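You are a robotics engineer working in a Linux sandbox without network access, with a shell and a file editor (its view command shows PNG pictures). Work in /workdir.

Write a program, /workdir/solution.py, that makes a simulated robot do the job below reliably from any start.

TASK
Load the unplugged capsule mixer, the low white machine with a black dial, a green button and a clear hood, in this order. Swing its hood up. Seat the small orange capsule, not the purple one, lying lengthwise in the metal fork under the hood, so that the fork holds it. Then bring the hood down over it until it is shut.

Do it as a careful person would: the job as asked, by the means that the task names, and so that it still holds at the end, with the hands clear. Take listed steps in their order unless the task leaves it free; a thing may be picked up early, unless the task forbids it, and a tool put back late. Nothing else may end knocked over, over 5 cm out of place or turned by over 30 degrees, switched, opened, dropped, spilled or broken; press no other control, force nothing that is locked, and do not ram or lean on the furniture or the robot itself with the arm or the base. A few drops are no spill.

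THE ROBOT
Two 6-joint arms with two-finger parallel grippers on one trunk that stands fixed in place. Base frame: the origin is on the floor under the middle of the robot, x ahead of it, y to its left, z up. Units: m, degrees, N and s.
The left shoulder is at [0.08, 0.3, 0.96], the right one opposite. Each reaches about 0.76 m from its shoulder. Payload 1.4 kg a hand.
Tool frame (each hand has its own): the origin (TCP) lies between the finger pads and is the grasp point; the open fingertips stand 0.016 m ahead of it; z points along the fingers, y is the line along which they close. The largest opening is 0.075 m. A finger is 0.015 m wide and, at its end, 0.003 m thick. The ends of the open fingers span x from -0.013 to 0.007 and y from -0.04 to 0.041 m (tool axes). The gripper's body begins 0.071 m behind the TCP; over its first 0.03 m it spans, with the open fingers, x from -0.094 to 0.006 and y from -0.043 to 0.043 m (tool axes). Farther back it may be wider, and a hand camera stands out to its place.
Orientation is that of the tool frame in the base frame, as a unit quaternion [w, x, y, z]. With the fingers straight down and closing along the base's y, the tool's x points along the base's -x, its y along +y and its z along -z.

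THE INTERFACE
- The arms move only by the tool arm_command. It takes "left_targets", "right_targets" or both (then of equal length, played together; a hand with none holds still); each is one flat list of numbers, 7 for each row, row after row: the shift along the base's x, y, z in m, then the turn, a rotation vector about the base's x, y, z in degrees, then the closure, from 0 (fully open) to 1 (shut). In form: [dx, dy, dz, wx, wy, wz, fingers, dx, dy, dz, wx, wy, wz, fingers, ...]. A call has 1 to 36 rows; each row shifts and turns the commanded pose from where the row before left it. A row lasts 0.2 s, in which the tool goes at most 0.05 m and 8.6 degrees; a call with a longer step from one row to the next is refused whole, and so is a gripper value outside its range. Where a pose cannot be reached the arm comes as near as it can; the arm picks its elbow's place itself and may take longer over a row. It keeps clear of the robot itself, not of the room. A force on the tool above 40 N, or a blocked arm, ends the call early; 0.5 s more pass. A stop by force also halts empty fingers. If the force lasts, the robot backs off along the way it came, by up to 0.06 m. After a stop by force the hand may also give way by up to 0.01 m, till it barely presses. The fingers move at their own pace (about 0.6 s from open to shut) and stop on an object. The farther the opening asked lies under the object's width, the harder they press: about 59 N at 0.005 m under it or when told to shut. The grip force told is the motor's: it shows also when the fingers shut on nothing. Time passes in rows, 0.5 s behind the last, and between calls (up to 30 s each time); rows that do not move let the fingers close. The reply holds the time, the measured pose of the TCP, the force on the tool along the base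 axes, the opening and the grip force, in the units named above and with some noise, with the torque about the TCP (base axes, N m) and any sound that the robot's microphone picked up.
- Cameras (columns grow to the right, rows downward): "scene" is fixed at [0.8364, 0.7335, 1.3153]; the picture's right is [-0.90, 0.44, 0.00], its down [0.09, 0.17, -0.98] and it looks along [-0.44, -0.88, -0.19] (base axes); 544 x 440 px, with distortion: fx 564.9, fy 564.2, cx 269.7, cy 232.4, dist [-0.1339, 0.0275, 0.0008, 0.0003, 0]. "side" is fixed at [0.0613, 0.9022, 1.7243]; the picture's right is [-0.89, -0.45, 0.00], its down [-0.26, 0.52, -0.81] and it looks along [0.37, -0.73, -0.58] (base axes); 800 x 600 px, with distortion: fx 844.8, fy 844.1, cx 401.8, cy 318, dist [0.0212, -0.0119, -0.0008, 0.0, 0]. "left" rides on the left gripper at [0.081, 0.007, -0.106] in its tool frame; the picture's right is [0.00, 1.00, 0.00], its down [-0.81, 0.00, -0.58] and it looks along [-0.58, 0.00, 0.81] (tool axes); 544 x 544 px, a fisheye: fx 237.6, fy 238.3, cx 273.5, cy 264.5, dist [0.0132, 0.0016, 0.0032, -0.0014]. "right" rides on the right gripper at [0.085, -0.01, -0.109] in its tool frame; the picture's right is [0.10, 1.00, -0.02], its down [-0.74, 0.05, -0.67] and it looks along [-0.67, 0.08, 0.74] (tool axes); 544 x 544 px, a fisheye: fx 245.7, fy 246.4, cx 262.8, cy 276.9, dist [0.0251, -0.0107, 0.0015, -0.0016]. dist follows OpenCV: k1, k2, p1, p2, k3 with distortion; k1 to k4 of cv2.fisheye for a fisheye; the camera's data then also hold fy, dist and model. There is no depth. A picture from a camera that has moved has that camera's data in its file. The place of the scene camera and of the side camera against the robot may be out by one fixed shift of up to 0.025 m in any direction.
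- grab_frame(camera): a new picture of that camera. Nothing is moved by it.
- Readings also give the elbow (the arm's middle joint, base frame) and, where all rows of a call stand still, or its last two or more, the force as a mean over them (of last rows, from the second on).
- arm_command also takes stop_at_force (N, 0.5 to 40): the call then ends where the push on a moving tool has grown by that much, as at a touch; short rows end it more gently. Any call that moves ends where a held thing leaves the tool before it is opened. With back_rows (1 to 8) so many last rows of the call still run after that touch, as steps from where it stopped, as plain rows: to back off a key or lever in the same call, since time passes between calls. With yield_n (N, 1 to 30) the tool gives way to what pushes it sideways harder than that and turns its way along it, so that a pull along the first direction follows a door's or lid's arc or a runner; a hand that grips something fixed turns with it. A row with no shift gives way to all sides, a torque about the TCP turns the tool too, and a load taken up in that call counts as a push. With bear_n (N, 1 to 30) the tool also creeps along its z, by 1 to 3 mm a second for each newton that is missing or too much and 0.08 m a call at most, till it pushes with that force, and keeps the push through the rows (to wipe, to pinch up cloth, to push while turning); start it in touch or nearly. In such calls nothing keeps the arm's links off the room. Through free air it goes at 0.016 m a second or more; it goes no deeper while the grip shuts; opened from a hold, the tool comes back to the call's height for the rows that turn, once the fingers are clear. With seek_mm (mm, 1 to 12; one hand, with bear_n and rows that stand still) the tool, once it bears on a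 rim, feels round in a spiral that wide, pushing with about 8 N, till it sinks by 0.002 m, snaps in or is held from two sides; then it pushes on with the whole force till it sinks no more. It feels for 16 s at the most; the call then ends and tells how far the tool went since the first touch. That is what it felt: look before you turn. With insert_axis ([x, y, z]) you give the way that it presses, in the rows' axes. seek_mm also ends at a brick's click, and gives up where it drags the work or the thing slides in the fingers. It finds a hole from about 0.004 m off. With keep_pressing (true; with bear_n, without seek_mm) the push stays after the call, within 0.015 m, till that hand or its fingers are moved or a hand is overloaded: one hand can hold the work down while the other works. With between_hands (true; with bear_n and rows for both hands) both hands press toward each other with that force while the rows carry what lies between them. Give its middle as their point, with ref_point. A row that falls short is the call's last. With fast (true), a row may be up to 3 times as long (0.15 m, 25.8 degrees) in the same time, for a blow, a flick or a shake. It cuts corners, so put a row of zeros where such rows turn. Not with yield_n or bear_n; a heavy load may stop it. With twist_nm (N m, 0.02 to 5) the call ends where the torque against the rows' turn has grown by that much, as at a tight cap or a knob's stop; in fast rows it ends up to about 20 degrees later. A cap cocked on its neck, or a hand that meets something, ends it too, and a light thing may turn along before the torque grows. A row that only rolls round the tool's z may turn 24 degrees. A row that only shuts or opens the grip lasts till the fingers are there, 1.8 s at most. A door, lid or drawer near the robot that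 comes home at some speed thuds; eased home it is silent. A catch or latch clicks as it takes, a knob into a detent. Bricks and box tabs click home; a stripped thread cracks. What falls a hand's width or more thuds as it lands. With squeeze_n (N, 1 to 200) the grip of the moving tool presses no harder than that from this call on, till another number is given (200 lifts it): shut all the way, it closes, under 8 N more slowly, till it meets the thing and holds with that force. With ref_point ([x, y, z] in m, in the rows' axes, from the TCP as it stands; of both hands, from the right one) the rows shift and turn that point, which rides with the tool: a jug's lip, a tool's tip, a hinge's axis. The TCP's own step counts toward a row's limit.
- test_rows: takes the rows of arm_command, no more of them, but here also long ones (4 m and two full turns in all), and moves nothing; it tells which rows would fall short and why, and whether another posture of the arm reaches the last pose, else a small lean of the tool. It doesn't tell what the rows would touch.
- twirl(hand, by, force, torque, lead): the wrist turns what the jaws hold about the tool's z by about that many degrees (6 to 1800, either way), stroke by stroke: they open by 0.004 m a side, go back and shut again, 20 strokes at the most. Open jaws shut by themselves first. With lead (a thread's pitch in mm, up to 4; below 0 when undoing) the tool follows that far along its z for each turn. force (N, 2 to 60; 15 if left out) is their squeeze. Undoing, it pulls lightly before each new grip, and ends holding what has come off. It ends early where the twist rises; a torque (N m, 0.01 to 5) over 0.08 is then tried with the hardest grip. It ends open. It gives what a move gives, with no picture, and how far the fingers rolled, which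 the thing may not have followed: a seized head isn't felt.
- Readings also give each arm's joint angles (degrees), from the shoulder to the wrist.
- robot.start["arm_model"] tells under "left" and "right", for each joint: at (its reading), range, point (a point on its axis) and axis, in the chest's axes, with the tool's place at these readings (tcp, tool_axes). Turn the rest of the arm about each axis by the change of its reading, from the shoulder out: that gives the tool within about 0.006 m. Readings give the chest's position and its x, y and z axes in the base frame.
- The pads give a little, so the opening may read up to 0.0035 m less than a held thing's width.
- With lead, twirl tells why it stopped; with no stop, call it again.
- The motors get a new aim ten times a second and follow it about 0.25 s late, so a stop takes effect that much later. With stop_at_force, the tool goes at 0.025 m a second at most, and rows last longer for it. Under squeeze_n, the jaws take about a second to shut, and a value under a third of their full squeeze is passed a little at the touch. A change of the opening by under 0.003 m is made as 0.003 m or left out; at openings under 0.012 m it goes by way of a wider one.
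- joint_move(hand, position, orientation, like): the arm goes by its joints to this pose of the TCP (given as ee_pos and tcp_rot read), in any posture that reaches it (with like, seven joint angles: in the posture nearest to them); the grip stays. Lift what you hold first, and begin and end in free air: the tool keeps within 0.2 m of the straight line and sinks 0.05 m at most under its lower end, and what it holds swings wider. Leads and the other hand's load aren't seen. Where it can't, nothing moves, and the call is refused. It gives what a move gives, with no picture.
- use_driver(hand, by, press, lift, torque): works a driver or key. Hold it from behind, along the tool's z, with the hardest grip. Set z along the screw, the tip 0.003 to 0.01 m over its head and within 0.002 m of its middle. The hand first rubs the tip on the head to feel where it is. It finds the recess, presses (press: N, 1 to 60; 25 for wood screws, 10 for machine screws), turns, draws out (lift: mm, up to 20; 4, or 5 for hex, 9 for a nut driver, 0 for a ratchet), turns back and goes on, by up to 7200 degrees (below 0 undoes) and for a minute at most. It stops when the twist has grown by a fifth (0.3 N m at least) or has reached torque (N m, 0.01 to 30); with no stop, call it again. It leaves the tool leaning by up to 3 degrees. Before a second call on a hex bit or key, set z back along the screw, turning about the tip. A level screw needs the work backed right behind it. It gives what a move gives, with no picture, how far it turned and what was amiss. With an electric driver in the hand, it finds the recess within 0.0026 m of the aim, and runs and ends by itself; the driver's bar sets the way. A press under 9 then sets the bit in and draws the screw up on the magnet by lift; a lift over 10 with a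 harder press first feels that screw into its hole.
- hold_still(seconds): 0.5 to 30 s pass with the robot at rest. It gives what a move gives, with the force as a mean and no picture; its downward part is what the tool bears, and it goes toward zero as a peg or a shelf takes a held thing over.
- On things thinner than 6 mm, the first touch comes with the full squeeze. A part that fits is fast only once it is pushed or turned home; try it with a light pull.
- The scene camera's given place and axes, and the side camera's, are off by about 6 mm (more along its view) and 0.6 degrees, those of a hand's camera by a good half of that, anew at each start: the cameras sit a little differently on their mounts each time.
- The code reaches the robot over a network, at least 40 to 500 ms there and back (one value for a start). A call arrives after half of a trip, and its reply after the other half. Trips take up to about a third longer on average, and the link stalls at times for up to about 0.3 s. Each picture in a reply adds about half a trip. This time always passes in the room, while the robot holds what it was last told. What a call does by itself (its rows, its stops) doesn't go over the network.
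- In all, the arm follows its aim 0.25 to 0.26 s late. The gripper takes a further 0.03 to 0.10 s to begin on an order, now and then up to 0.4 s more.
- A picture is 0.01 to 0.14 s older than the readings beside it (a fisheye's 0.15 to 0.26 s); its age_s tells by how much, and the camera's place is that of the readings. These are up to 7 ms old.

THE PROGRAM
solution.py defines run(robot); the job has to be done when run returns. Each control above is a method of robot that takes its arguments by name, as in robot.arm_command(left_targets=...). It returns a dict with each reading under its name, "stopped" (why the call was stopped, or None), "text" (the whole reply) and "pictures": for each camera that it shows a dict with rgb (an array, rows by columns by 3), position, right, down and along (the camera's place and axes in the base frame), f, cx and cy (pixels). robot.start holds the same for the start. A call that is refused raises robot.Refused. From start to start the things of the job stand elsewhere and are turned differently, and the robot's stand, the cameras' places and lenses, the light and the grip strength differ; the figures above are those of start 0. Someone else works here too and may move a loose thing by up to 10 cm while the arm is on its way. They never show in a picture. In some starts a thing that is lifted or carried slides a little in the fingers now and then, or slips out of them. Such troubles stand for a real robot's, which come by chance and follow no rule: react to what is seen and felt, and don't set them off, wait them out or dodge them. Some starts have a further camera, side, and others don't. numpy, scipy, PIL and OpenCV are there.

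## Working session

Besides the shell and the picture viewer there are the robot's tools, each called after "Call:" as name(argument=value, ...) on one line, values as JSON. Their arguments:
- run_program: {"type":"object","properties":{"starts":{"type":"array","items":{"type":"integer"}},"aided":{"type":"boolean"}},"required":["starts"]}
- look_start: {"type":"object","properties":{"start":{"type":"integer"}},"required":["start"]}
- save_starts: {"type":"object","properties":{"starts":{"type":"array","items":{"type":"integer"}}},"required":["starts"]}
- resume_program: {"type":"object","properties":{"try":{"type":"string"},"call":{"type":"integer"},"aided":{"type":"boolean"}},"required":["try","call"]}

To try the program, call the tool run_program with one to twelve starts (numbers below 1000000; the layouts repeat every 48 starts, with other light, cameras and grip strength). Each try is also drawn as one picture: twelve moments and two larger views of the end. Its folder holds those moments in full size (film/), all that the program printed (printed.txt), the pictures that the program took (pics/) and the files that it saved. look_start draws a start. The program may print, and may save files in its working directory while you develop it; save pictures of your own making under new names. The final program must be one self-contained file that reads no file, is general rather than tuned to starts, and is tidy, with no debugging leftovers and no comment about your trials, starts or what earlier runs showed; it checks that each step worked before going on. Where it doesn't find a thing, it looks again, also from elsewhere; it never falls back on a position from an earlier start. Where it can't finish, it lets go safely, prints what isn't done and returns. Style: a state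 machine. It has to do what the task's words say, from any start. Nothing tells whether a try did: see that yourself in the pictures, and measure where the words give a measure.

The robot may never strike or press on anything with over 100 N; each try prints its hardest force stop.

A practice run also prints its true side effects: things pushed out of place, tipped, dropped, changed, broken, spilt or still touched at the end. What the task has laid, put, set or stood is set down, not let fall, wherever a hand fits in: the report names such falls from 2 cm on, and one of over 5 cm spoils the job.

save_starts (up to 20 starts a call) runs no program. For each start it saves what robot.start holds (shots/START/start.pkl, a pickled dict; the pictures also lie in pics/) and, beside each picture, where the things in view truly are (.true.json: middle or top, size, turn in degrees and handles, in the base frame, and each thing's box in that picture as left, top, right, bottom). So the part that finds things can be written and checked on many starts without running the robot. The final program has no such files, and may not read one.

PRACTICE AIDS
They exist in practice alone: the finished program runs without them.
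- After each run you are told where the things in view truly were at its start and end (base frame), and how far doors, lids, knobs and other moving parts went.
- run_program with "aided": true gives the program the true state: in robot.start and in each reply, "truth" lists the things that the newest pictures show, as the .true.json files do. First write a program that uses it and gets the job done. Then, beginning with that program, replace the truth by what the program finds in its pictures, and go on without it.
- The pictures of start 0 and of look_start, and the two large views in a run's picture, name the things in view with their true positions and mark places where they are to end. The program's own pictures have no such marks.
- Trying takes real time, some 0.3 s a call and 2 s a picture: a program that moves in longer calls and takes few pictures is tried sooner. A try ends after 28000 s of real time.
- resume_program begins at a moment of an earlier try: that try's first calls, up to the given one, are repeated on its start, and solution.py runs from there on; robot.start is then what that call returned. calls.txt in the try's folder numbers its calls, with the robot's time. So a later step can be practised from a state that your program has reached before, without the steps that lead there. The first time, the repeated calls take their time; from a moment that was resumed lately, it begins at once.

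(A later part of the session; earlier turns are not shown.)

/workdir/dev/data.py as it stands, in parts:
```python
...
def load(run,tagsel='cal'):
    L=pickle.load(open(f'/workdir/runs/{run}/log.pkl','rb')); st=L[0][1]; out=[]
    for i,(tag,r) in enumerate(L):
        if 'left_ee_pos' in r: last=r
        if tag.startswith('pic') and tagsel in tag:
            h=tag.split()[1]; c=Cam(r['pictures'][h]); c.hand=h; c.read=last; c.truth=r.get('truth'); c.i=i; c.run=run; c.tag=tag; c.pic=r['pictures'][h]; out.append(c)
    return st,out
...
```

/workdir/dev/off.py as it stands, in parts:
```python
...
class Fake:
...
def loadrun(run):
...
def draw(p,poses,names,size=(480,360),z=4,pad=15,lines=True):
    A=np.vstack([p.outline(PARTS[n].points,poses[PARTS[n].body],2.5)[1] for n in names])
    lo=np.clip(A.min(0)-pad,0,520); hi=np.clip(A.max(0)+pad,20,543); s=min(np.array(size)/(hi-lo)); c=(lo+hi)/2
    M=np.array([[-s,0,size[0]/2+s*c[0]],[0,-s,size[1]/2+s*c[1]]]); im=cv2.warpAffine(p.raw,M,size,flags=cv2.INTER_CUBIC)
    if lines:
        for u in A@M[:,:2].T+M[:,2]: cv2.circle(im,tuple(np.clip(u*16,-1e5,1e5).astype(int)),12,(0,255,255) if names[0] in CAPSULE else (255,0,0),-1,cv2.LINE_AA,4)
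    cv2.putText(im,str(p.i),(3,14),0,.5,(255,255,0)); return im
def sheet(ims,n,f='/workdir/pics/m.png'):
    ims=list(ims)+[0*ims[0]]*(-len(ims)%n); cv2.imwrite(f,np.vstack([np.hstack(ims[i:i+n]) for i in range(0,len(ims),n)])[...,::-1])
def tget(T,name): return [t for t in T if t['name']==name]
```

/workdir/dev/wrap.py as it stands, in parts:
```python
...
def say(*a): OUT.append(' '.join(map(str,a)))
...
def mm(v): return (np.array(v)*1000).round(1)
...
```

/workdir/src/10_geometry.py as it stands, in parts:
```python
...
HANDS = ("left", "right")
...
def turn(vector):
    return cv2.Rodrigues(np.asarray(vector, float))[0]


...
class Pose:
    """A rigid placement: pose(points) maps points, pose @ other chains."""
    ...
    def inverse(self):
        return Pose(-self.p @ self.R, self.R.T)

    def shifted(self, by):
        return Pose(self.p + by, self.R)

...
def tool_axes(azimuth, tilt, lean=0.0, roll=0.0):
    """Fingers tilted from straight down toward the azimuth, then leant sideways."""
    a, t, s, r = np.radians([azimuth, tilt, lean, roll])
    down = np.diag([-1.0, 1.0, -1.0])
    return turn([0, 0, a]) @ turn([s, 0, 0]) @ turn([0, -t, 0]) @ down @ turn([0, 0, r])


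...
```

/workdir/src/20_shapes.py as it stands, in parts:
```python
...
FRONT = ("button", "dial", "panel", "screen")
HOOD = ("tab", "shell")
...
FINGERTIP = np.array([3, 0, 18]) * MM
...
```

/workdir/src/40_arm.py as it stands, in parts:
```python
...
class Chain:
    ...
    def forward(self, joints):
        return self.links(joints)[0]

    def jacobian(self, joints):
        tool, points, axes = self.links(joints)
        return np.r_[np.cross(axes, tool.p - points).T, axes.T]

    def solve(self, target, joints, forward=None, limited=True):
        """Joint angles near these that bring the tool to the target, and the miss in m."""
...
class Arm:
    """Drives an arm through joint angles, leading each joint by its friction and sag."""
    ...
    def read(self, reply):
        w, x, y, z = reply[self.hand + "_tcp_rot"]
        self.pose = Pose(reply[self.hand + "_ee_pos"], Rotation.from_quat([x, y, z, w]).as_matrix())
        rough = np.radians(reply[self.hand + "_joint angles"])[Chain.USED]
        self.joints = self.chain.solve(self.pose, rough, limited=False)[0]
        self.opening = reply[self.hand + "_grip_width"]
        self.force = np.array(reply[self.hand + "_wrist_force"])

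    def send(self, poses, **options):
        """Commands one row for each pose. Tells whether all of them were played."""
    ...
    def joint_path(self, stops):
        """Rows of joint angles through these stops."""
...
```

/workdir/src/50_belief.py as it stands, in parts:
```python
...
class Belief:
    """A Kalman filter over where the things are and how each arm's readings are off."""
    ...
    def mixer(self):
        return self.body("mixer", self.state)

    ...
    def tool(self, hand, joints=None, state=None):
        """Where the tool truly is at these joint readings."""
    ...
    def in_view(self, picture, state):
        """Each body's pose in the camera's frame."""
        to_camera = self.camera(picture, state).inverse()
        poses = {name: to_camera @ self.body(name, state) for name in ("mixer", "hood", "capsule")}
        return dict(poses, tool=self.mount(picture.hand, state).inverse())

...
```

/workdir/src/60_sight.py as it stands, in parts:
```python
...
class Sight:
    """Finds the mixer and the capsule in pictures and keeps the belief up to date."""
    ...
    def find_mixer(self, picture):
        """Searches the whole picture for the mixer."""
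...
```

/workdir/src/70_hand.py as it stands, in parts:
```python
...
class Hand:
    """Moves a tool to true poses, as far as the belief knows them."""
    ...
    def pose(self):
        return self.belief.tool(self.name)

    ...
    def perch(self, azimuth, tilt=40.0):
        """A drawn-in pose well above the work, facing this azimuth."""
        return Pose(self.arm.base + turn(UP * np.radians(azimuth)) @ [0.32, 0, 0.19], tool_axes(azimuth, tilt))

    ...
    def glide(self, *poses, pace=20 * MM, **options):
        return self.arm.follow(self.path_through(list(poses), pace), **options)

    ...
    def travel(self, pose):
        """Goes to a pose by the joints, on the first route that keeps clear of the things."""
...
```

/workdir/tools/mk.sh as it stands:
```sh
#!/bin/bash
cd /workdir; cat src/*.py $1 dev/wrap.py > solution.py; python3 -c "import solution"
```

View /workdir/pics/m.png

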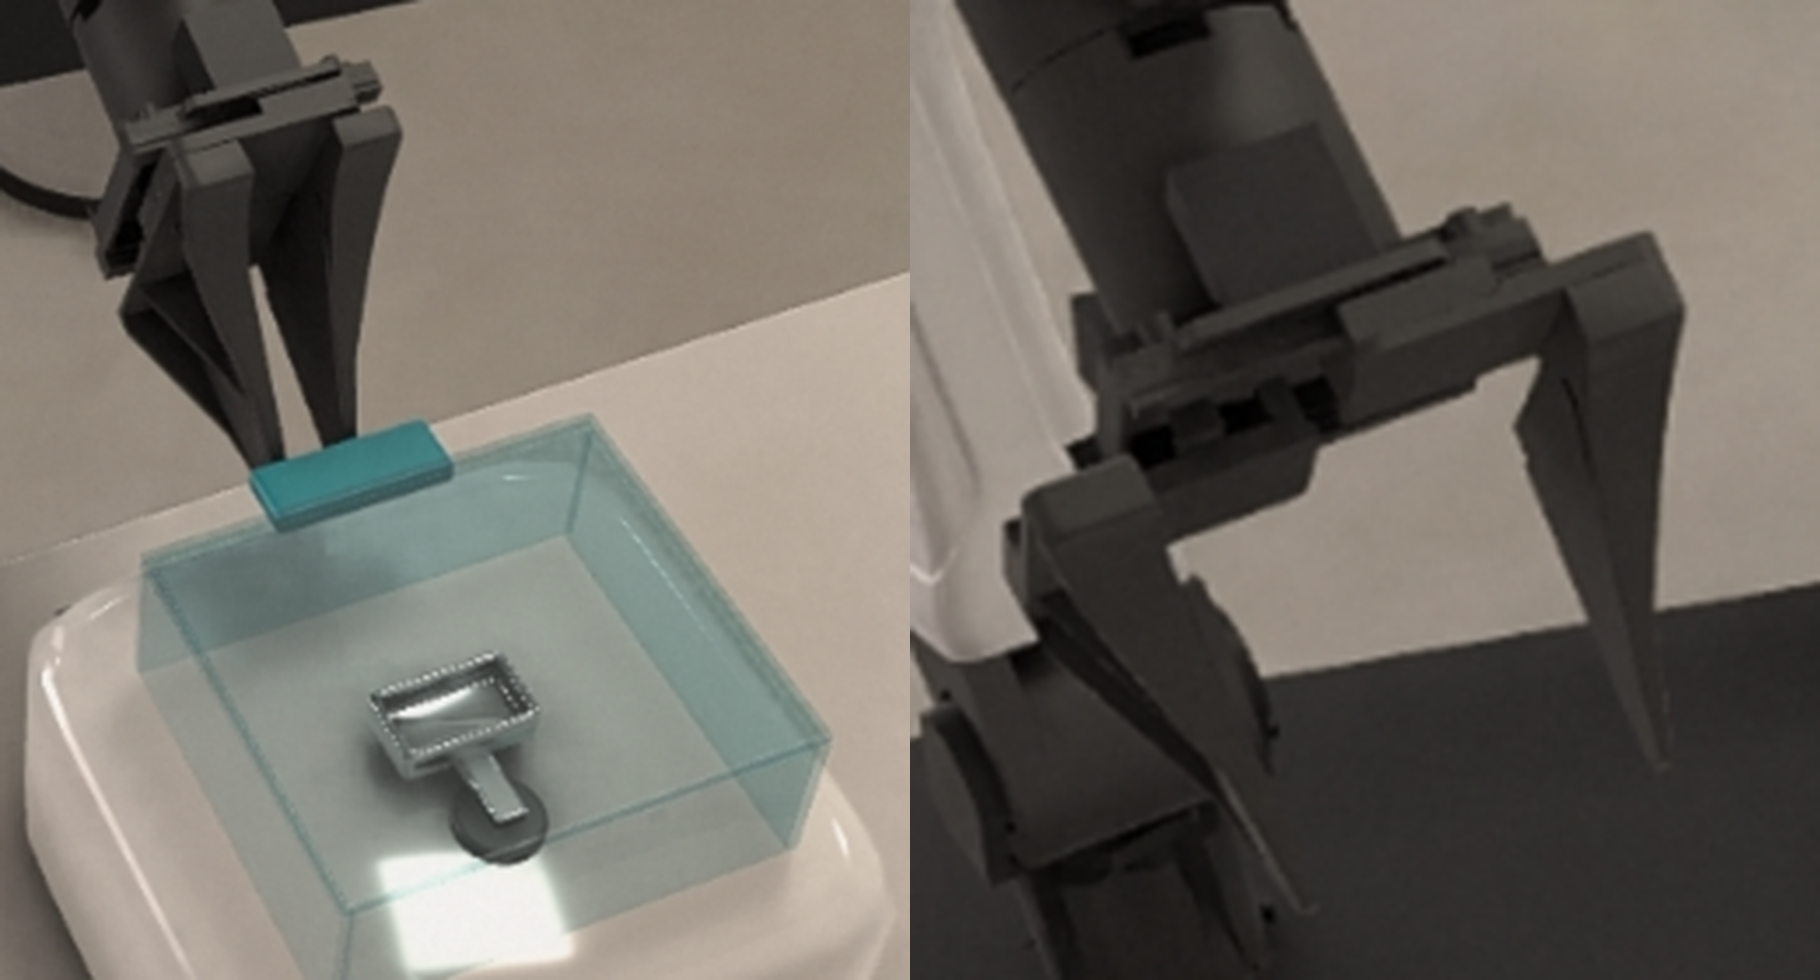

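```bash
cd /workdir && cat > dev/t2.py <<'EOF'
exec(open('/workdir/dev/off.py').read())
st,arms,P=loadrun('006_start5')
B=Belief(arms); S=Sight(B)
ims=[]
base=[p for p in P if p.i==11][0].extra
for p in P[3:]:
    B.state,B.covariance=base[0].copy(),base[1].copy()
    S.knows_mixer=False
    ok=S.find_mixer(p)
    t=B.mixer.inverse()@B.tool('left',p.joints)
    print(p.i,ok,B.mixer.p*1000,np.degrees(B.state[3]),'tip',t(FINGERTIP)*1000,'z',t.R[:,2],[ (x['centre'],x['yaw']) for x in tget(p.truth,'capsule mixer')])
    ims.append(draw(p,B.in_view(p,B.state),HOOD+FRONT+('fork',),(900,800)))
sheet(ims,2)
L=pickle.load(open('/workdir/runs/006_start5/log.pkl','rb'))
for i in (11,18,19,24): print(L[i][1]['text']); print([x for x in L[i][1]['truth'] if 'mixer' in x['name'] or 'fork' in x['name']])
EOF
python3 dev/t2.py
```

```text
11 True [643.3089 146.142  850.2864] 5.317276714099234 tip [-112.3011   -1.1245  122.5781] z [ 0.9359 -0.0015 -0.3523] [([0.633, 0.144, 0.9], -85.0)]
22 True [661.1023 150.043  849.9954] 4.906488484959465 tip [-88.0062  -3.6509 118.8199] z [ 0.9344  0.0024 -0.3562] [([0.649, 0.146, 0.9], -86.0)]
26 True [677.4532 154.4709 850.8872] 2.9319913599356795 tip [-91.0118  -1.5899 121.2136] z [ 0.8951  0.0498 -0.443 ] [([0.664, 0.15, 0.9], -88.0)]
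taken
[{'name': 'mixer hood', 'centre': [0.634, 0.144, 0.983], 'handles': [[0.561, 0.138, 0.99]], 'moves': 'turns', 'axis': [-0.08, 1.0, 0.0], 'pivot': [0.706, 0.15, 0.949], 'now': -0.0, 'shut_open': [0.0, 100.0]}, {'name': 'mixer fork inside', 'top': [0.634, 0.144, 0.957], 'size': [0.039, 0.02], 'yaw': -85.0}, {'name': 'mixer time dial', 'centre': [0.518, 0.187, 0.896], 'handles': [[0.516, 0.187, 0.896]], 'moves': 'turns', 'axis': [1.0, 0.08, 0.0], 'pivot': [0.528, 0.188, 0.896], 'now': 0.0, 'shut_open': [0.0, 140.0]}, {'name': 'mixer start button', 'centre': [0.535, 0.076, 0.896], 'handles': [[0.532, 0.076, 0.896]], 'moves': 'slides', 'axis': [1.0, 0.08, 0.0], 'now': -0.0, 'shut_open': [0.0, 0.003]}, {'name': 'mixer fork', 'centre': [0.637, 0.145, 0.958], 'moves': 'slides', 'axis': [0.08, -1.0, 0.0], 'now': 0.0, 'shut_open': [-0.005, 0.005]}, {'name': 'capsule mixer', 'centre': [0.633, 0.144, 0.9], 'size': [0.21, 0.202, 0.1], 'yaw': -85.0, 'tilt': 0, 'foot_top_z': [0.85, 0.95]}, {'name': 'capsule mixer cord', 'centre': [0.806, 0.181, 0.873], 'corners': [[0.925, 0.148, 0.883], [0.754, 0.219, 0.897], [0.739, 0.143, 0.871], [0.925, 0.148, 0.883]], 'top_z': 0.898}]
t: 25.7
left_ee_pos: [0.5366, 0.1313, 0.993]
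left_tcp_rot: [0.578, -0.03, 0.815, 0.025]
left_wrist_force: [-18.6, 1.5, 3.3]
left_torque: [-0.05, -0.15, 0.17]
left_grip_width: 0.0198
left_gripper_force: 1.3
left_joint angles: [28.3, 13.2, 0.0, 113.8, -14.3, 120.8, 11.6]
left_elbow: [0.13, 0.2618, 1.2171]
right_ee_pos: [0.3602, -0.1905, 1.1092]
right_tcp_rot: [0.339, -0.161, 0.925, 0.058]
right_wrist_force: [0.1, -0.9, 0.3]
right_torque: [-0.02, 0.01, 0.06]
right_grip_width: 0.075
right_gripper_force: 0.0
right_joint angles: [20.2, -11.4, 0.0, 91.3, 60.0, 90.3, 0.3]
right_elbow: [0.03, -0.3109, 1.219]
left joints allow a turn about the tool's z of: [130.0, -100.0]
chest position: [-0.0004, 0.0, 0.96]
chest axes: [[1.0, 0.0, 0.0006], [0.0, 1.0, 0.0], [-0.0006, 0.0, 1.0]]
[{'name': 'mixer hood', 'centre': [0.636, 0.144, 0.983], 'handles': [[0.562, 0.138, 0.99]], 'moves': 'turns', 'axis': [-0.08, 1.0, 0.0], 'pivot': [0.708, 0.15, 0.949], 'now': -0.0, 'shut_open': [0.0, 100.0]}, {'name': 'mixer fork inside', 'top': [0.635, 0.144, 0.957], 'size': [0.039, 0.02], 'yaw': -85.0}, {'name': 'mixer start button', 'centre': [0.536, 0.076, 0.896], 'handles': [[0.533, 0.076, 0.896]], 'moves': 'slides', 'axis': [1.0, 0.08, 0.0], 'now': -0.0, 'shut_open': [0.0, 0.003]}, {'name': 'mixer fork', 'centre': [0.638, 0.145, 0.958], 'moves': 'slides', 'axis': [0.08, -1.0, 0.0], 'now': -0.0, 'shut_open': [-0.005, 0.005]}, {'name': 'mixer time dial', 'centre': [0.519, 0.187, 0.896], 'handles': [[0.517, 0.187, 0.896]], 'moves': 'turns', 'axis': [1.0, 0.08, 0.0], 'pivot': [0.529, 0.188, 0.896], 'now': 0.0, 'shut_open': [0.0, 140.0]}, {'name': 'capsule mixer', 'centre': [0.634, 0.144, 0.9], 'size': [0.21, 0.202, 0.1], 'yaw': -85.0, 'tilt': 0, 'foot_top_z': [0.85, 0.95]}, {'name': 'capsule mixer cord', 'centre': [0.807, 0.181, 0.873], 'corners': [[0.925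, 0.148, 0.883], [0.754, 0.219, 0.897], [0.74, 0.143, 0.871], [0.925, 0.148, 0.883]], 'top_z': 0.898}, {'name': 'capsule mixer plug', 'centre': [0.954, 0.151, 0.872], 'size': [0.036, 0.04, 0.043], 'yaw': -85.0, 'tilt': 1, 'foot_top_z': [0.85, 0.893]}]
t: 27.0
left_ee_pos: [0.553, 0.1337, 0.9917]
left_tcp_rot: [0.584, -0.04, 0.81, 0.015]
left_wrist_force: [-14.5, 2.8, 1.7]
left_torque: [0.12, 0.07, 0.06]
left_grip_width: 0.0198
left_gripper_force: 0.3
left_joint angles: [26.7, 15.6, 0.0, 111.7, -16.1, 119.2, 12.1]
left_elbow: [0.1409, 0.2589, 1.214]
right_ee_pos: [0.3602, -0.1905, 1.1092]
right_tcp_rot: [0.339, -0.161, 0.925, 0.058]
right_wrist_force: [1.5, -1.3, 0.6]
right_torque: [-0.01, 0.03, 0.02]
right_grip_width: 0.075
right_gripper_force: 0.1
right_joint angles: [20.2, -11.5, 0.0, 91.3, 60.0, 90.3, 0.3]
right_elbow: [0.03, -0.3109, 1.219]
left joints allow a turn about the tool's z of: [130.0, -100.0]
chest position: [-0.0002, 0.0, 0.96]
chest axes: [[1.0, 0.0, 0.0003], [0.0, 1.0, 0.0], [-0.0003, 0.0, 1.0]]
[{'name': 'mixer hood', 'centre': [0.651, 0.146, 0.983], 'handles': [[0.578, 0.141, 0.99]], 'moves': 'turns', 'axis': [-0.07, 1.0, 0.0], 'pivot': [0.723, 0.151, 0.949], 'now': -0.0, 'shut_open': [0.0, 100.0]}, {'name': 'mixer fork inside', 'top': [0.65, 0.146, 0.957], 'size': [0.039, 0.02], 'yaw': -86.0}, {'name': 'mixer start button', 'centre': [0.551, 0.079, 0.896], 'handles': [[0.548, 0.078, 0.896]], 'moves': 'slides', 'axis': [1.0, 0.07, 0.0], 'now': -0.0, 'shut_open': [0.0, 0.003]}, {'name': 'mixer fork', 'centre': [0.654, 0.146, 0.958], 'moves': 'slides', 'axis': [0.07, -1.0, 0.0], 'now': 0.0, 'shut_open': [-0.005, 0.005]}, {'name': 'mixer time dial', 'centre': [0.535, 0.19, 0.896], 'handles': [[0.533, 0.19, 0.896]], 'moves': 'turns', 'axis': [1.0, 0.07, 0.0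], 'pivot': [0.545, 0.19, 0.896], 'now': 0.0, 'shut_open': [0.0, 140.0]}, {'name': 'capsule mixer', 'centre': [0.649, 0.146, 0.9], 'size': [0.21, 0.202, 0.1], 'yaw': -86.0, 'tilt': 0, 'foot_top_z': [0.85, 0.95]}, {'name': 'capsule mixer cord', 'centre': [0.814, 0.182, 0.874], 'corners': [[0.926, 0.148, 0.885], [0.761, 0.22, 0.898], [0.755, 0.144, 0.871], [0.926, 0.148, 0.885]], 'top_z': 0.899}, {'name': 'capsule mixer plug', 'centre': [0.956, 0.151, 0.872], 'size': [0.036, 0.04, 0.043], 'yaw': -85.0, 'tilt': 4, 'foot_top_z': [0.849, 0.894]}]
t: 33.5
left_ee_pos: [0.5677, 0.1428, 0.9974]
left_tcp_rot: [0.548, -0.004, 0.835, 0.05]
left_wrist_force: [-12.5, 0.0, -5.8]
left_torque: [-0.08, 0.07, 0.09]
left_grip_width: 0.0195
left_gripper_force: 0.0
left_joint angles: [25.0, 18.6, 0.0, 102.3, -4.5, 117.8, 8.1]
left_elbow: [0.154, 0.256, 1.2101]
right_ee_pos: [0.3602, -0.1905, 1.1092]
right_tcp_rot: [0.339, -0.161, 0.925, 0.058]
right_wrist_force: [0.3, -0.6, 0.2]
right_torque: [-0.04, -0.01, 0.06]
right_grip_width: 0.075
right_gripper_force: 0.0
right_joint angles: [20.2, -11.5, 0.0, 91.3, 60.0, 90.3, 0.3]
right_elbow: [0.03, -0.3109, 1.219]
left joints allow a turn about the tool's z of: [120.0, -110.0]
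chest position: [-0.0, 0.0, 0.96]
chest axes: [[1.0, 0.0, 0.0002], [0.0, 1.0, 0.0], [-0.0002, 0.0, 1.0]]
[{'name': 'mixer hood', 'centre': [0.666, 0.15, 0.983], 'handles': [[0.592, 0.147, 0.99]], 'moves': 'turns', 'axis': [-0.04, 1.0, 0.0], 'pivot': [0.738, 0.153, 0.949], 'now': 0.1, 'shut_open': [0.0, 100.0]}, {'name': 'mixer fork inside', 'top': [0.665, 0.15, 0.957], 'size': [0.039, 0.02], 'yaw': -88.0}, {'name': 'mixer fork', 'centre': [0.669, 0.15, 0.958], 'moves': 'slides', 'axis': [0.04, -1.0, 0.0], 'now': -0.0, 'shut_open': [-0.005, 0.005]}, {'name': 'mixer start button', 'centre': [0.564, 0.086, 0.896], 'handles': [[0.561, 0.086, 0.896]], 'moves': 'slides', 'axis': [1.0, 0.04, 0.0], 'now': -0.0, 'shut_open': [0.0, 0.003]}, {'name': 'mixer time dial', 'centre': [0.551, 0.198, 0.896], 'handles': [[0.55, 0.198, 0.896]], 'moves': 'turns', 'axis': [1.0, 0.04, 0.0], 'pivot': [0.562, 0.198, 0.896], 'now': 0.0, 'shut_open': [0.0, 140.0]}, {'name': 'capsule mixer', 'centre': [0.664, 0.15, 0.9], 'size': [0.21, 0.202, 0.1], 'yaw': -88.0, 'tilt': 0, 'foot_top_z': [0.85, 0.95]}, {'name': 'capsule mixer cord', 'centre': [0.825, 0.183, 0.874], 'corners': [[0.935, 0.147, 0.886], [0.773, 0.22, 0.898], [0.77, 0.144, 0.871], [0.935, 0.147, 0.886]], 'top_z': 0.899}, {'name': 'capsule mixer plug', 'centre': [0.964, 0.149, 0.872], 'size': [0.036, 0.04, 0.043], 'yaw': -86.0, 'tilt': 5, 'foot_top_z': [0.848, 0.895]}]
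```

View /workdir/pics/m.png

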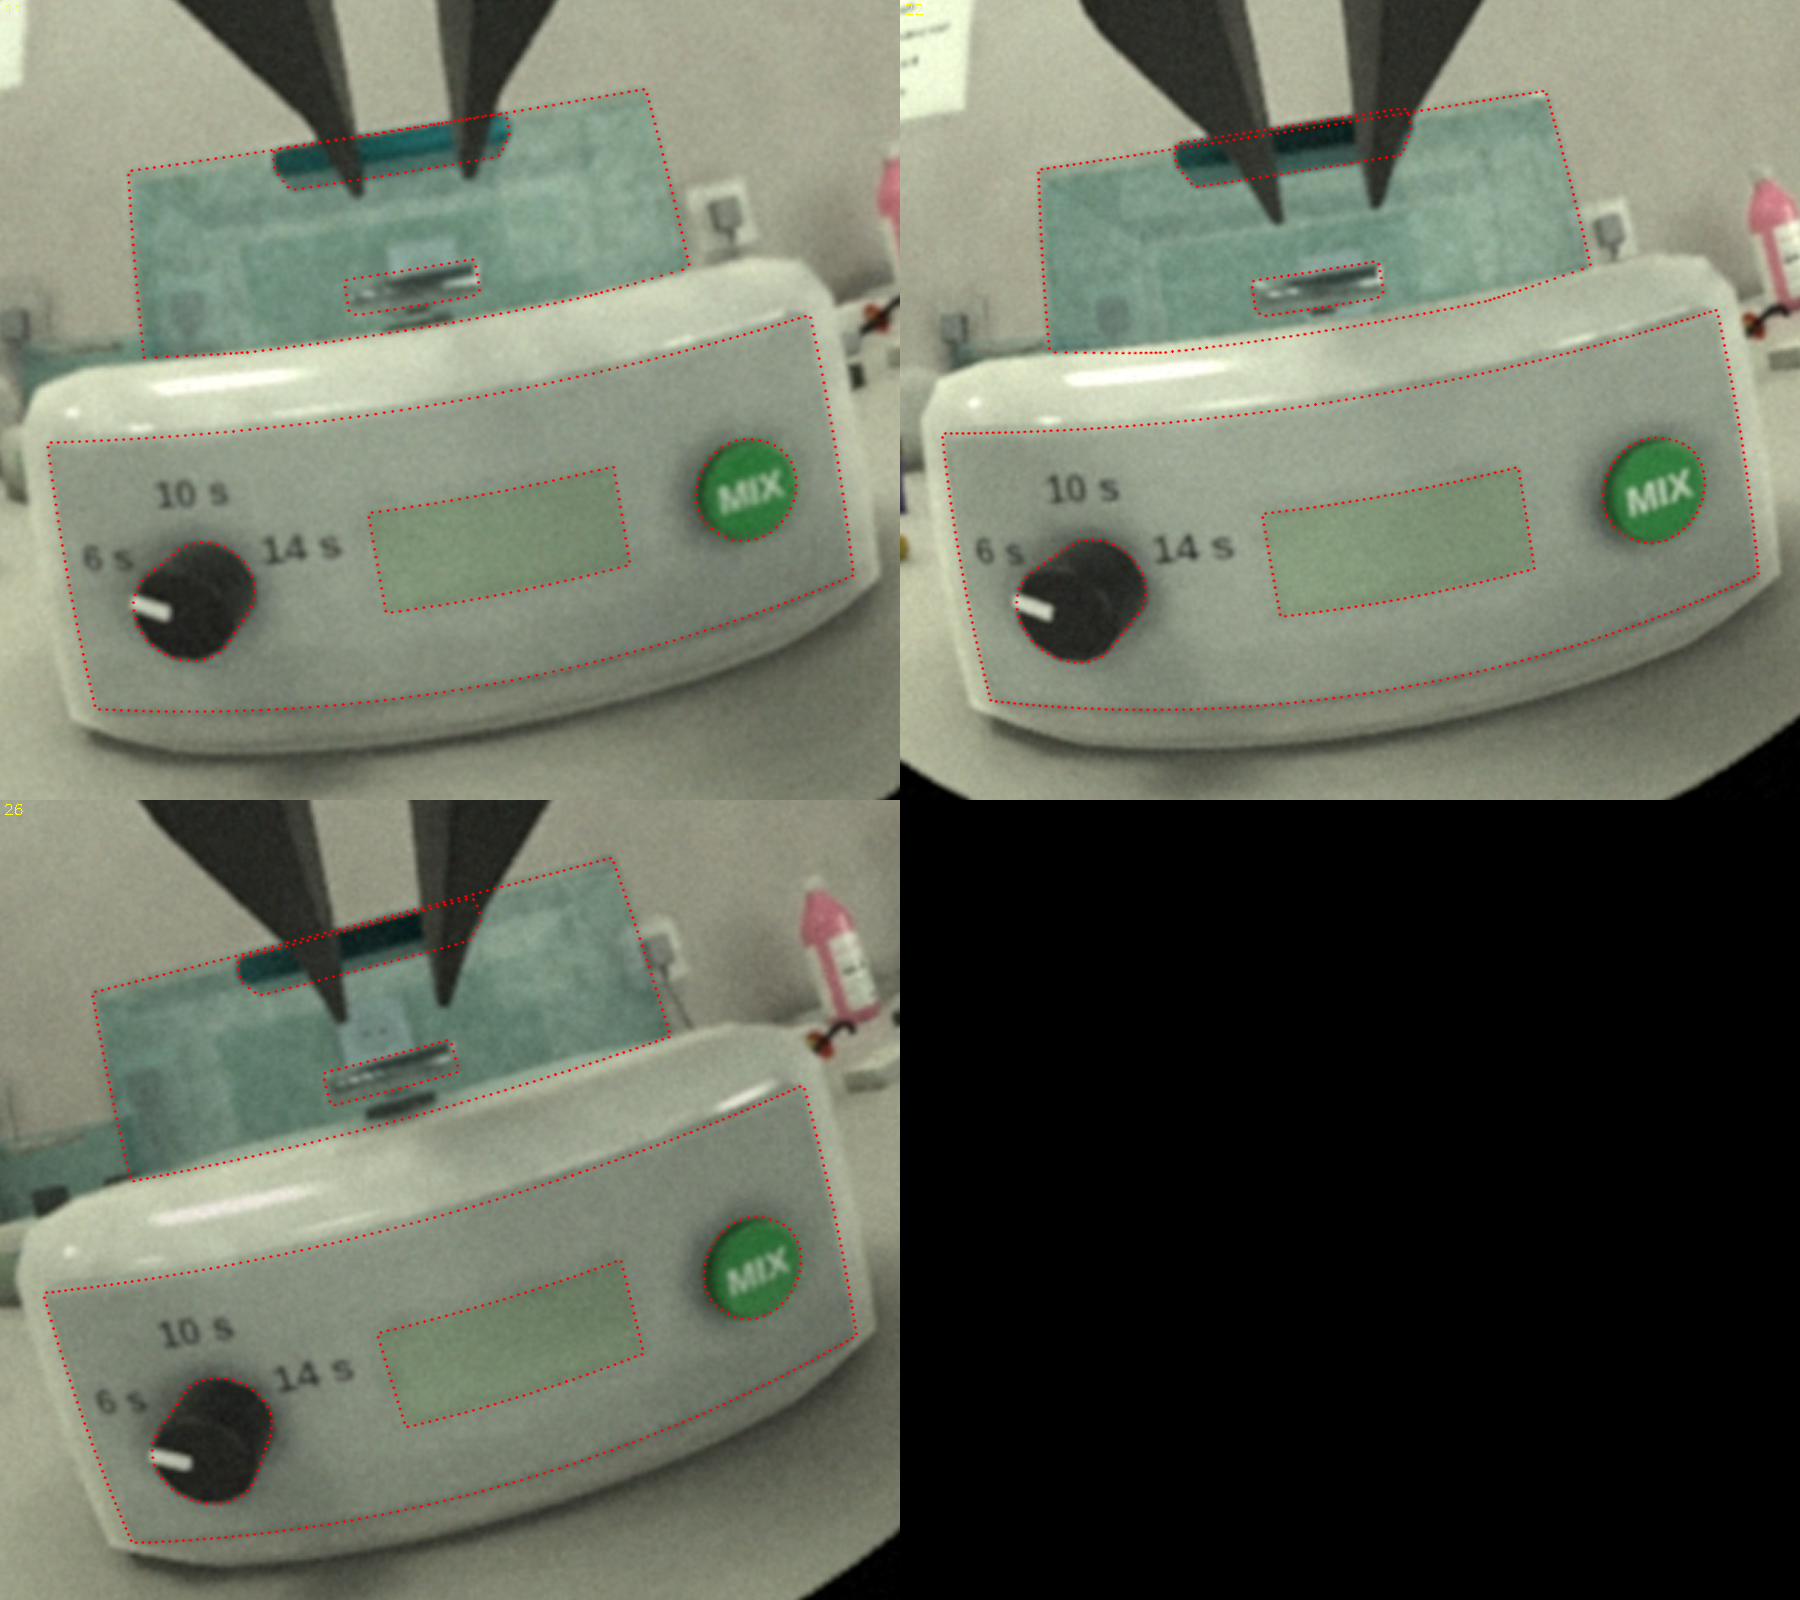

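```bash
cd /workdir && cat > dev/t3.py <<'EOF'
exec(open('/workdir/dev/off.py').read())
def data(run):
    L=pickle.load(open(f'/workdir/runs/{run}/log.pkl','rb')); st=L[0][1]
    arms={h:Arm(Fake(st),h) for h in HANDS}; D=[]
    for i,e in enumerate(L):
        if e[0]!='go': continue
        for h,a in arms.items():
            q0=a.joints.copy(); a.read(e[1])
            if h+'_targets' in e[2]:
                for row in np.reshape(e[2][h+'_targets'],(-1,7)): a.aim=Pose(a.aim.p+row[:3],turn(np.radians(row[3:6]))@a.aim.R)
                qc=a.chain.solve(a.aim,a.joints,limited=False)[0]
                tau=a.chain.jacobian(a.joints).T@np.r_[a.force,e[1][h+'_torque']]
                D.append((i,h,np.degrees(qc-a.joints),-tau,np.degrees(a.joints-q0)))
    return D
np.set_printoptions(precision=2)
D=data(sys.argv[1])
for d in D: print(*d)
E=np.radians([d[2] for d in D]); T=np.array([d[3] for d in D])
for j in range(6): c=np.polyfit(E[:,j],T[:,j],1); print(j,c,np.std(T[:,j]-np.polyval(c,E[:,j])))
EOF
python3 dev/t3.py 006_start5; python3 -c "
import pickle;s=pickle.load(open('/workdir/shots/0/start.pkl','rb'));print(s['arm_model']['left'])"
```

```text
1 left [ 0.13 -0.72 -0.53  0.17 -0.    0.12] [-0.07 -0.86 -0.83 -0.07  0.   -0.03] [-0.11 -6.73 -8.5  15.92  0.   -0.11]
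2 left [ 0.38 -0.47  0.4  -0.29  0.09 -0.02] [ 0.5  -0.29 -0.18  0.04 -0.3   0.05] [ 14.77 -31.3    6.54 -16.17  -0.9    0.84]
4 right [-0.   -0.68 -0.47  0.17 -0.    0.  ] [-0.03 -0.72 -0.29  0.36  0.02 -0.  ] [ 0.03 -6.88 -8.42 15.88  0.   -0.09]
5 right [ 0.04 -0.3   0.36 -0.68  0.04  0.03] [ 0.38 -0.09  0.04  0.11 -0.18  0.06] [ 20.54 -31.36   6.22 -16.36   0.86   0.76]
7 left [ 0.29 -0.19 -0.17  0.09  0.1   0.13] [ 0.06  0.1  -0.26 -0.33 -0.02 -0.09] [ 0.09 -0.28  0.56 -0.38 -0.   -0.15]
8 left [ 0.19  0.57  0.26 -0.16  0.31  0.29] [ 0.28  1.    0.93  0.3  -0.2   0.08] [ 17.31  14.49  12.81 -43.16  32.62  19.56]
10 left [-0.2   0.86  0.48 -1.06  0.43 -0.57] [-0.29  0.65  0.59  0.24  0.07 -0.04] [ -1.73   5.44  15.75 -33.11   1.48  -6.04]
12 left [-0.18  0.77  0.08 -0.52  0.39 -0.23] [-0.64  0.75  0.32  0.1   0.09  0.  ] [-0.24  0.02  0.41 -1.11  0.08 -0.57]
13 left [-0.14  0.63  0.5  -0.67 -0.21  0.28] [ 0.07  0.74  0.81  0.31 -0.08  0.11] [-0.02  0.7   0.11 -0.95 -0.32  0.45]
14 left [-0.21 -0.61 -0.13  0.57  0.58  0.02] [-0.3  -0.66  0.55  0.32  0.37 -0.13] [-0.16 -0.21  0.8   0.47  0.09 -0.67]
15 left [ 0.2  -0.73 -0.71  0.37  0.32  0.47] [ 0.08 -1.72 -1.48 -0.63  0.1  -0.02] [ 0.3  -0.01 -1.37  0.35  0.46  0.71]
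16 left [-0.26  0.3  -0.4  -0.67 -0.2  -0.01] [-0.36 -0.06 -0.88 -0.48 -0.05  0.09] [-0.4   0.09 -0.48 -0.33 -0.85 -0.5 ]
17 left [ 0.17 -0.55  0.66 -0.08  0.09  0.28] [-0.41 -0.14  0.96  0.5   0.35 -0.09] [ 0.5  -0.27  0.75  1.03  1.25  0.77]
18 left [-1.82  2.66 -2.04 -3.66 -1.27 -0.16] [-2.25  2.3  -2.29 -1.36 -0.38  0.02] [-2.29  4.52 -6.77  3.36 -3.4  -2.33]
19 left [-1.44  1.68 -1.2  -3.87 -0.15  0.24] [-0.97  1.18 -2.56 -1.51 -0.5   0.27] [-1.59  2.56 -2.05 -1.86 -1.58  0.44]
20 left [-1.02  0.85 -0.25 -2.58  1.21 -0.32] [-1.71  1.8   1.07  0.39  0.24 -0.  ] [ 0.15 -0.09  0.68 -1.29  0.35 -0.35]
21 left [-1.54  0.87 -1.44 -2.8   1.61  0.01] [-1.24  0.09 -1.93 -1.04 -0.06  0.12] [-0.04 -0.06 -0.12  0.23  0.14  0.45]
24 left [ -1.51  -0.88  -3.14 -10.38   2.34  -1.  ] [-1.87 -2.54 -4.89 -2.65  0.21 -0.09] [ -1.85   3.1  -10.12  12.86  -1.98  -4.12]
0 [58.33 -0.1 ] 0.31261158676275413
1 [60.24 -0.15] 0.5772252151587072
2 [84.34  0.06] 0.5476704900506092
3 [15.8  0.1] 0.43664937534588005
4 [ 8.98 -0.07] 0.19638838209525655
5 [5.15 0.02] 0.08963340789114417
{'at': [-0.28, 26.6, 0.0, 93.59, 59.59, 90.32, -0.32], 'range': [[-148.0, 173.0], [-88.0, 118.0], [0.0, 0.0], [2.0, 175.0], [-88.0, 88.0], [2.0, 178.0], [-118.0, 118.0]], 'point': [[0.06, 0.3, -0.0409], [0.08, 0.3001, 0.0], [0.08, 0.3001, 0.0], [0.1982, 0.3006, 0.2361], [0.4402, 0.3018, 0.1647], [0.4799, 0.302, 0.0908], [0.4406, 0.302, 0.0554]], 'axis': [[0.0, 0.0, -1.0], [-0.0048, 1.0, 0.0], [0.0, 0.0, 0.0], [-0.0048, 1.0, 0.0], [-0.0048, 1.0, 0.0], [1.0, 0.0048, 0.0037], [-0.0037, -0.0056, 1.0]], 'slides': [False, False, False, False, False, False, False], 'tcp': [0.397, 0.3028, -0.0758], 'tool_axes': [[-1.0, 0.0008, -0.0037], [0.0008, 1.0, 0.0056], [0.0037, 0.0056, -1.0]]}
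```

```bash
cd /workdir && cat > dev/e4.py <<'EOF'
def run(robot):
    arms={h:Arm(robot,h) for h in HANDS}; B=Belief(arms); H={h:Hand(arms[h],B) for h in HANDS}
    L=H['left']; a=L.arm
    L.glide(L.pose.shifted([-.02,0,.08])); L.travel(L.perch(0))
    q=a.chain.solve(Pose([.56,.3,1.1],tool_axes(0,52)),a.joints)[0]
    def go(tag,path):
        a.send([a.chain.forward(x) for x in path]); say(tag,'%.1f'%robot.t,'c-q',np.degrees(path[-1]-a.joints).round(2),'q',np.degrees(a.joints-q).round(2),mm(a.pose.p-a.aim.p))
    go('move',a.joint_path([q]))
    for k in range(6): go('hold',[q])
    for s in(1,-1):
        q2=q+np.radians(2)*s
        go('step',list(np.linspace(a.joints,q2,4)[1:]))
        for k in range(4): go('hold',[q2])
        a.read(robot.hold_still(seconds=5)); go('hold5',[q2])
    for k in range(12): q2=q2+np.radians(.2); go('up',[q2])
    for k in range(12): q2=q2-np.radians(.2); go('dn',[q2])
    for off in(0,.4,-.3):
        q2=q+np.radians(off)
        go('dith',[q2+np.radians(A) for A in(1.5,1.5,-1.3,-1.3,1.1,1.1,-.9,-.9,.7,.7,-.5,-.5,.3,.3,0)])
        go('hold',[q2])
EOF
tools/mk.sh dev/e4.py
```

```text
(no output)
```

Call:
run_program(starts=[5,0], aided=false)

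```text
start 5: the program ran to its end; ended at 57 s after 48 calls; force stops 0; side effects: none; picture: runs/007_start5/film.png
truly, at the start (base frame, m): mixer hood middle [0.634, 0.144, 0.983], turned to -0.0 degrees (shut 0.0, open 100.0); cement capsule middle [0.576, -0.108, 0.857], turned 145.0 degrees; mixer fork inside top [0.634, 0.144, 0.957], turned -85.0 degrees; mixer time dial middle [0.518, 0.187, 0.896], turned to 0.0 degrees (shut 0.0, open 140.0); mixer start button middle [0.535, 0.076, 0.896], slid to -0.0 (shut 0.0, open 0.003); capsule mixer middle [0.633, 0.144, 0.9], turned -85.0 degrees; mixer fork middle [0.637, 0.145, 0.958], slid to 0.0 (shut -0.005, open 0.005); root canal top drawer middle [0.659, 0.327, 0.716], slid to 0.0 (shut 0.0, open 0.36); cement capsule middle [0.693, -0.215, 0.857], turned -85.0 degrees; composite syringe middle [0.69, 0.432, 0.858], turned -85.0 degrees; brace top drawer middle [0.706, -0.236, 0.716], slid to -0.0 (shut 0.0, open 0.36); dappen dish middle [0.778, -0.265, 0.864], turned -85.0 degrees; root canal third drawer middle [0.659, 0.327, 0.578], slid to 0.0 (shut 0.0, open 0.36); control vial middle [0.804, 0.389, 0.878], turned -85.0 degrees; capsule mixer cord middle [0.806, 0.181, 0.873]; brace third drawer middle [0.706, -0.236, 0.578], slid to 0.0 (shut 0.0, open 0.36)
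truly, at the end (base frame, m): mixer hood middle [0.634, 0.144, 0.983], turned to -0.0 degrees (shut 0.0, open 100.0); cement capsule middle [0.576, -0.108, 0.857], turned 145.0 degrees; mixer fork inside top [0.634, 0.144, 0.957], turned -85.0 degrees; mixer fork middle [0.637, 0.145, 0.958], slid to 0.0 (shut -0.005, open 0.005); mixer time dial middle [0.518, 0.187, 0.896], turned to 0.0 degrees (shut 0.0, open 140.0); capsule mixer middle [0.633, 0.144, 0.9], turned -85.0 degrees; composite syringe middle [0.69, 0.432, 0.858], turned -85.0 degrees; cement capsule middle [0.693, -0.215, 0.857], turned -85.0 degrees; mixer start button middle [0.535, 0.076, 0.896], slid to -0.0 (shut 0.0, open 0.003); control vial middle [0.804, 0.389, 0.878], turned -85.0 degrees; brace top drawer middle [0.706, -0.236, 0.716], slid to -0.0 (shut 0.0, open 0.36); capsule mixer cord middle [0.806, 0.181, 0.873]; spore vial middle [0.808, 0.47, 0.878], turned -85.0 degrees; dappen dish middle [0.778, -0.265, 0.864], turned -85.0 degrees; root canal top drawer middle [0.659, 0.327, 0.716], slid to 0.0 (shut 0.0, open 0.36); brace third drawer middle [0.706, -0.236, 0.578], slid to 0.0 (shut 0.0, open 0.36)
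truly, parts that move: mixer hood turns from 0 (shut) to 100 (open) degrees: -0 at the start, -0 to -0 on the way, -0 at the end; mixer time dial turns from 0 (shut) to 140 (open) degrees: 0 at the start, 0 to 0 on the way, 0 at the end; mixer start button slides from 0 (shut) to 3 (open) mm: -0 at the start, -0 to -0 on the way, -0 at the end; mixer fork slides from -5 (shut) to 5 (open) mm: 0 at the start, 0 to 0 on the way, 0 at the end; root canal top drawer slides from 0 (shut) to 360 (open) mm: 0 at the start, 0 to 0 on the way, 0 at the end; brace top drawer slides from 0 (shut) to 360 (open) mm: -0 at the start, -0 to -0 on the way, -0 at the end; root canal third drawer slides from 0 (shut) to 360 (open) mm: 0 at the start, 0 to 0 on the way, 0 at the end; brace third drawer slides from 0 (shut) to 360 (open) mm: 0 at the start, 0 to 0 on the way, 0 at the end
EXCEPTION ['go',r,k]); s.truth=r.get('truth'); s.t=r['t']
           ~~~~~~~~~~~~^^
Refused: row 1 steps farther than a row can; nothing moved

start 0: the program ran to its end; ended at 74 s after 48 calls; force stops 0; side effects: none; picture: runs/007_start0/film.png
truly, at the start (base frame, m): mixer hood middle [0.641, 0.138, 0.996], turned to -0.0 degrees (shut 0.0, open 100.0); cement capsule middle [0.576, -0.273, 0.87], turned 85.0 degrees; mixer fork inside top [0.641, 0.138, 0.97], turned -87.0 degrees; mixer time dial middle [0.526, 0.184, 0.909], turned to 0.0 degrees (shut 0.0, open 140.0); mixer start button middle [0.54, 0.072, 0.909], slid to -0.0 (shut 0.0, open 0.003); capsule mixer middle [0.64, 0.138, 0.913], turned -87.0 degrees; cement capsule middle [0.698, -0.326, 0.87], turned -87.0 degrees; mixer fork middle [0.644, 0.139, 0.971], slid to 0.0 (shut -0.005, open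 0.005); root canal top drawer middle [0.67, 0.32, 0.729], slid to 0.0 (shut 0.0, open 0.36); composite syringe middle [0.704, 0.425, 0.871], turned -87.0 degrees; brace top drawer middle [0.703, -0.244, 0.729], slid to -0.0 (shut 0.0, open 0.36); dappen dish middle [0.775, -0.274, 0.877], turned -87.0 degrees; root canal third drawer middle [0.67, 0.32, 0.591], slid to 0.0 (shut 0.0, open 0.36); control vial middle [0.817, 0.379, 0.893], turned -87.0 degrees; brace third drawer middle [0.703, -0.244, 0.591], slid to 0.0 (shut 0.0, open 0.36); capsule mixer cord middle [0.814, 0.171, 0.886]
truly, at the end (base frame, m): mixer hood middle [0.641, 0.138, 0.996], turned to -0.0 degrees (shut 0.0, open 100.0); cement capsule middle [0.576, -0.273, 0.87], turned 85.0 degrees; mixer fork inside top [0.641, 0.138, 0.97], turned -87.0 degrees; mixer fork middle [0.644, 0.139, 0.971], slid to 0.0 (shut -0.005, open 0.005); mixer time dial middle [0.526, 0.184, 0.909], turned to 0.0 degrees (shut 0.0, open 140.0); capsule mixer middle [0.64, 0.138, 0.913], turned -87.0 degrees; composite syringe middle [0.704, 0.425, 0.871], turned -87.0 degrees; cement capsule middle [0.698, -0.326, 0.87], turned -87.0 degrees; mixer start button middle [0.54, 0.072, 0.909], slid to -0.0 (shut 0.0, open 0.003); control vial middle [0.817, 0.379, 0.893], turned -87.0 degrees; brace top drawer middle [0.703, -0.244, 0.729], slid to -0.0 (shut 0.0, open 0.36); capsule mixer cord middle [0.814, 0.171, 0.886]; spore vial middle [0.822, 0.46, 0.893], turned -87.0 degrees; dappen dish middle [0.775, -0.274, 0.877], turned -87.0 degrees; root canal top drawer middle [0.67, 0.32, 0.729], slid to 0.0 (shut 0.0, open 0.36); spore incubator power switch middle [0.906, 0.369, 0.891], turned to -25.0 degrees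 (shut -25.0, open 25.0)
truly, parts that move: mixer hood turns from 0 (shut) to 100 (open) degrees: -0 at the start, -0 to -0 on the way, -0 at the end; mixer time dial turns from 0 (shut) to 140 (open) degrees: 0 at the start, 0 to 0 on the way, 0 at the end; mixer start button slides from 0 (shut) to 3 (open) mm: -0 at the start, -0 to -0 on the way, -0 at the end; mixer fork slides from -5 (shut) to 5 (open) mm: 0 at the start, 0 to 0 on the way, 0 at the end; root canal top drawer slides from 0 (shut) to 360 (open) mm: 0 at the start, 0 to 0 on the way, 0 at the end; brace top drawer slides from 0 (shut) to 360 (open) mm: -0 at the start, -0 to -0 on the way, -0 at the end; root canal third drawer slides from 0 (shut) to 360 (open) mm: 0 at the start, 0 to 0 on the way, 0 at the end; brace third drawer slides from 0 (shut) to 360 (open) mm: 0 at the start, 0 to 0 on the way, 0 at the end
EXCEPTION ['go',r,k]); s.truth=r.get('truth'); s.t=r['t']
           ~~~~~~~~~~~~^^
Refused: row 1 steps farther than a row can; nothing moved
```

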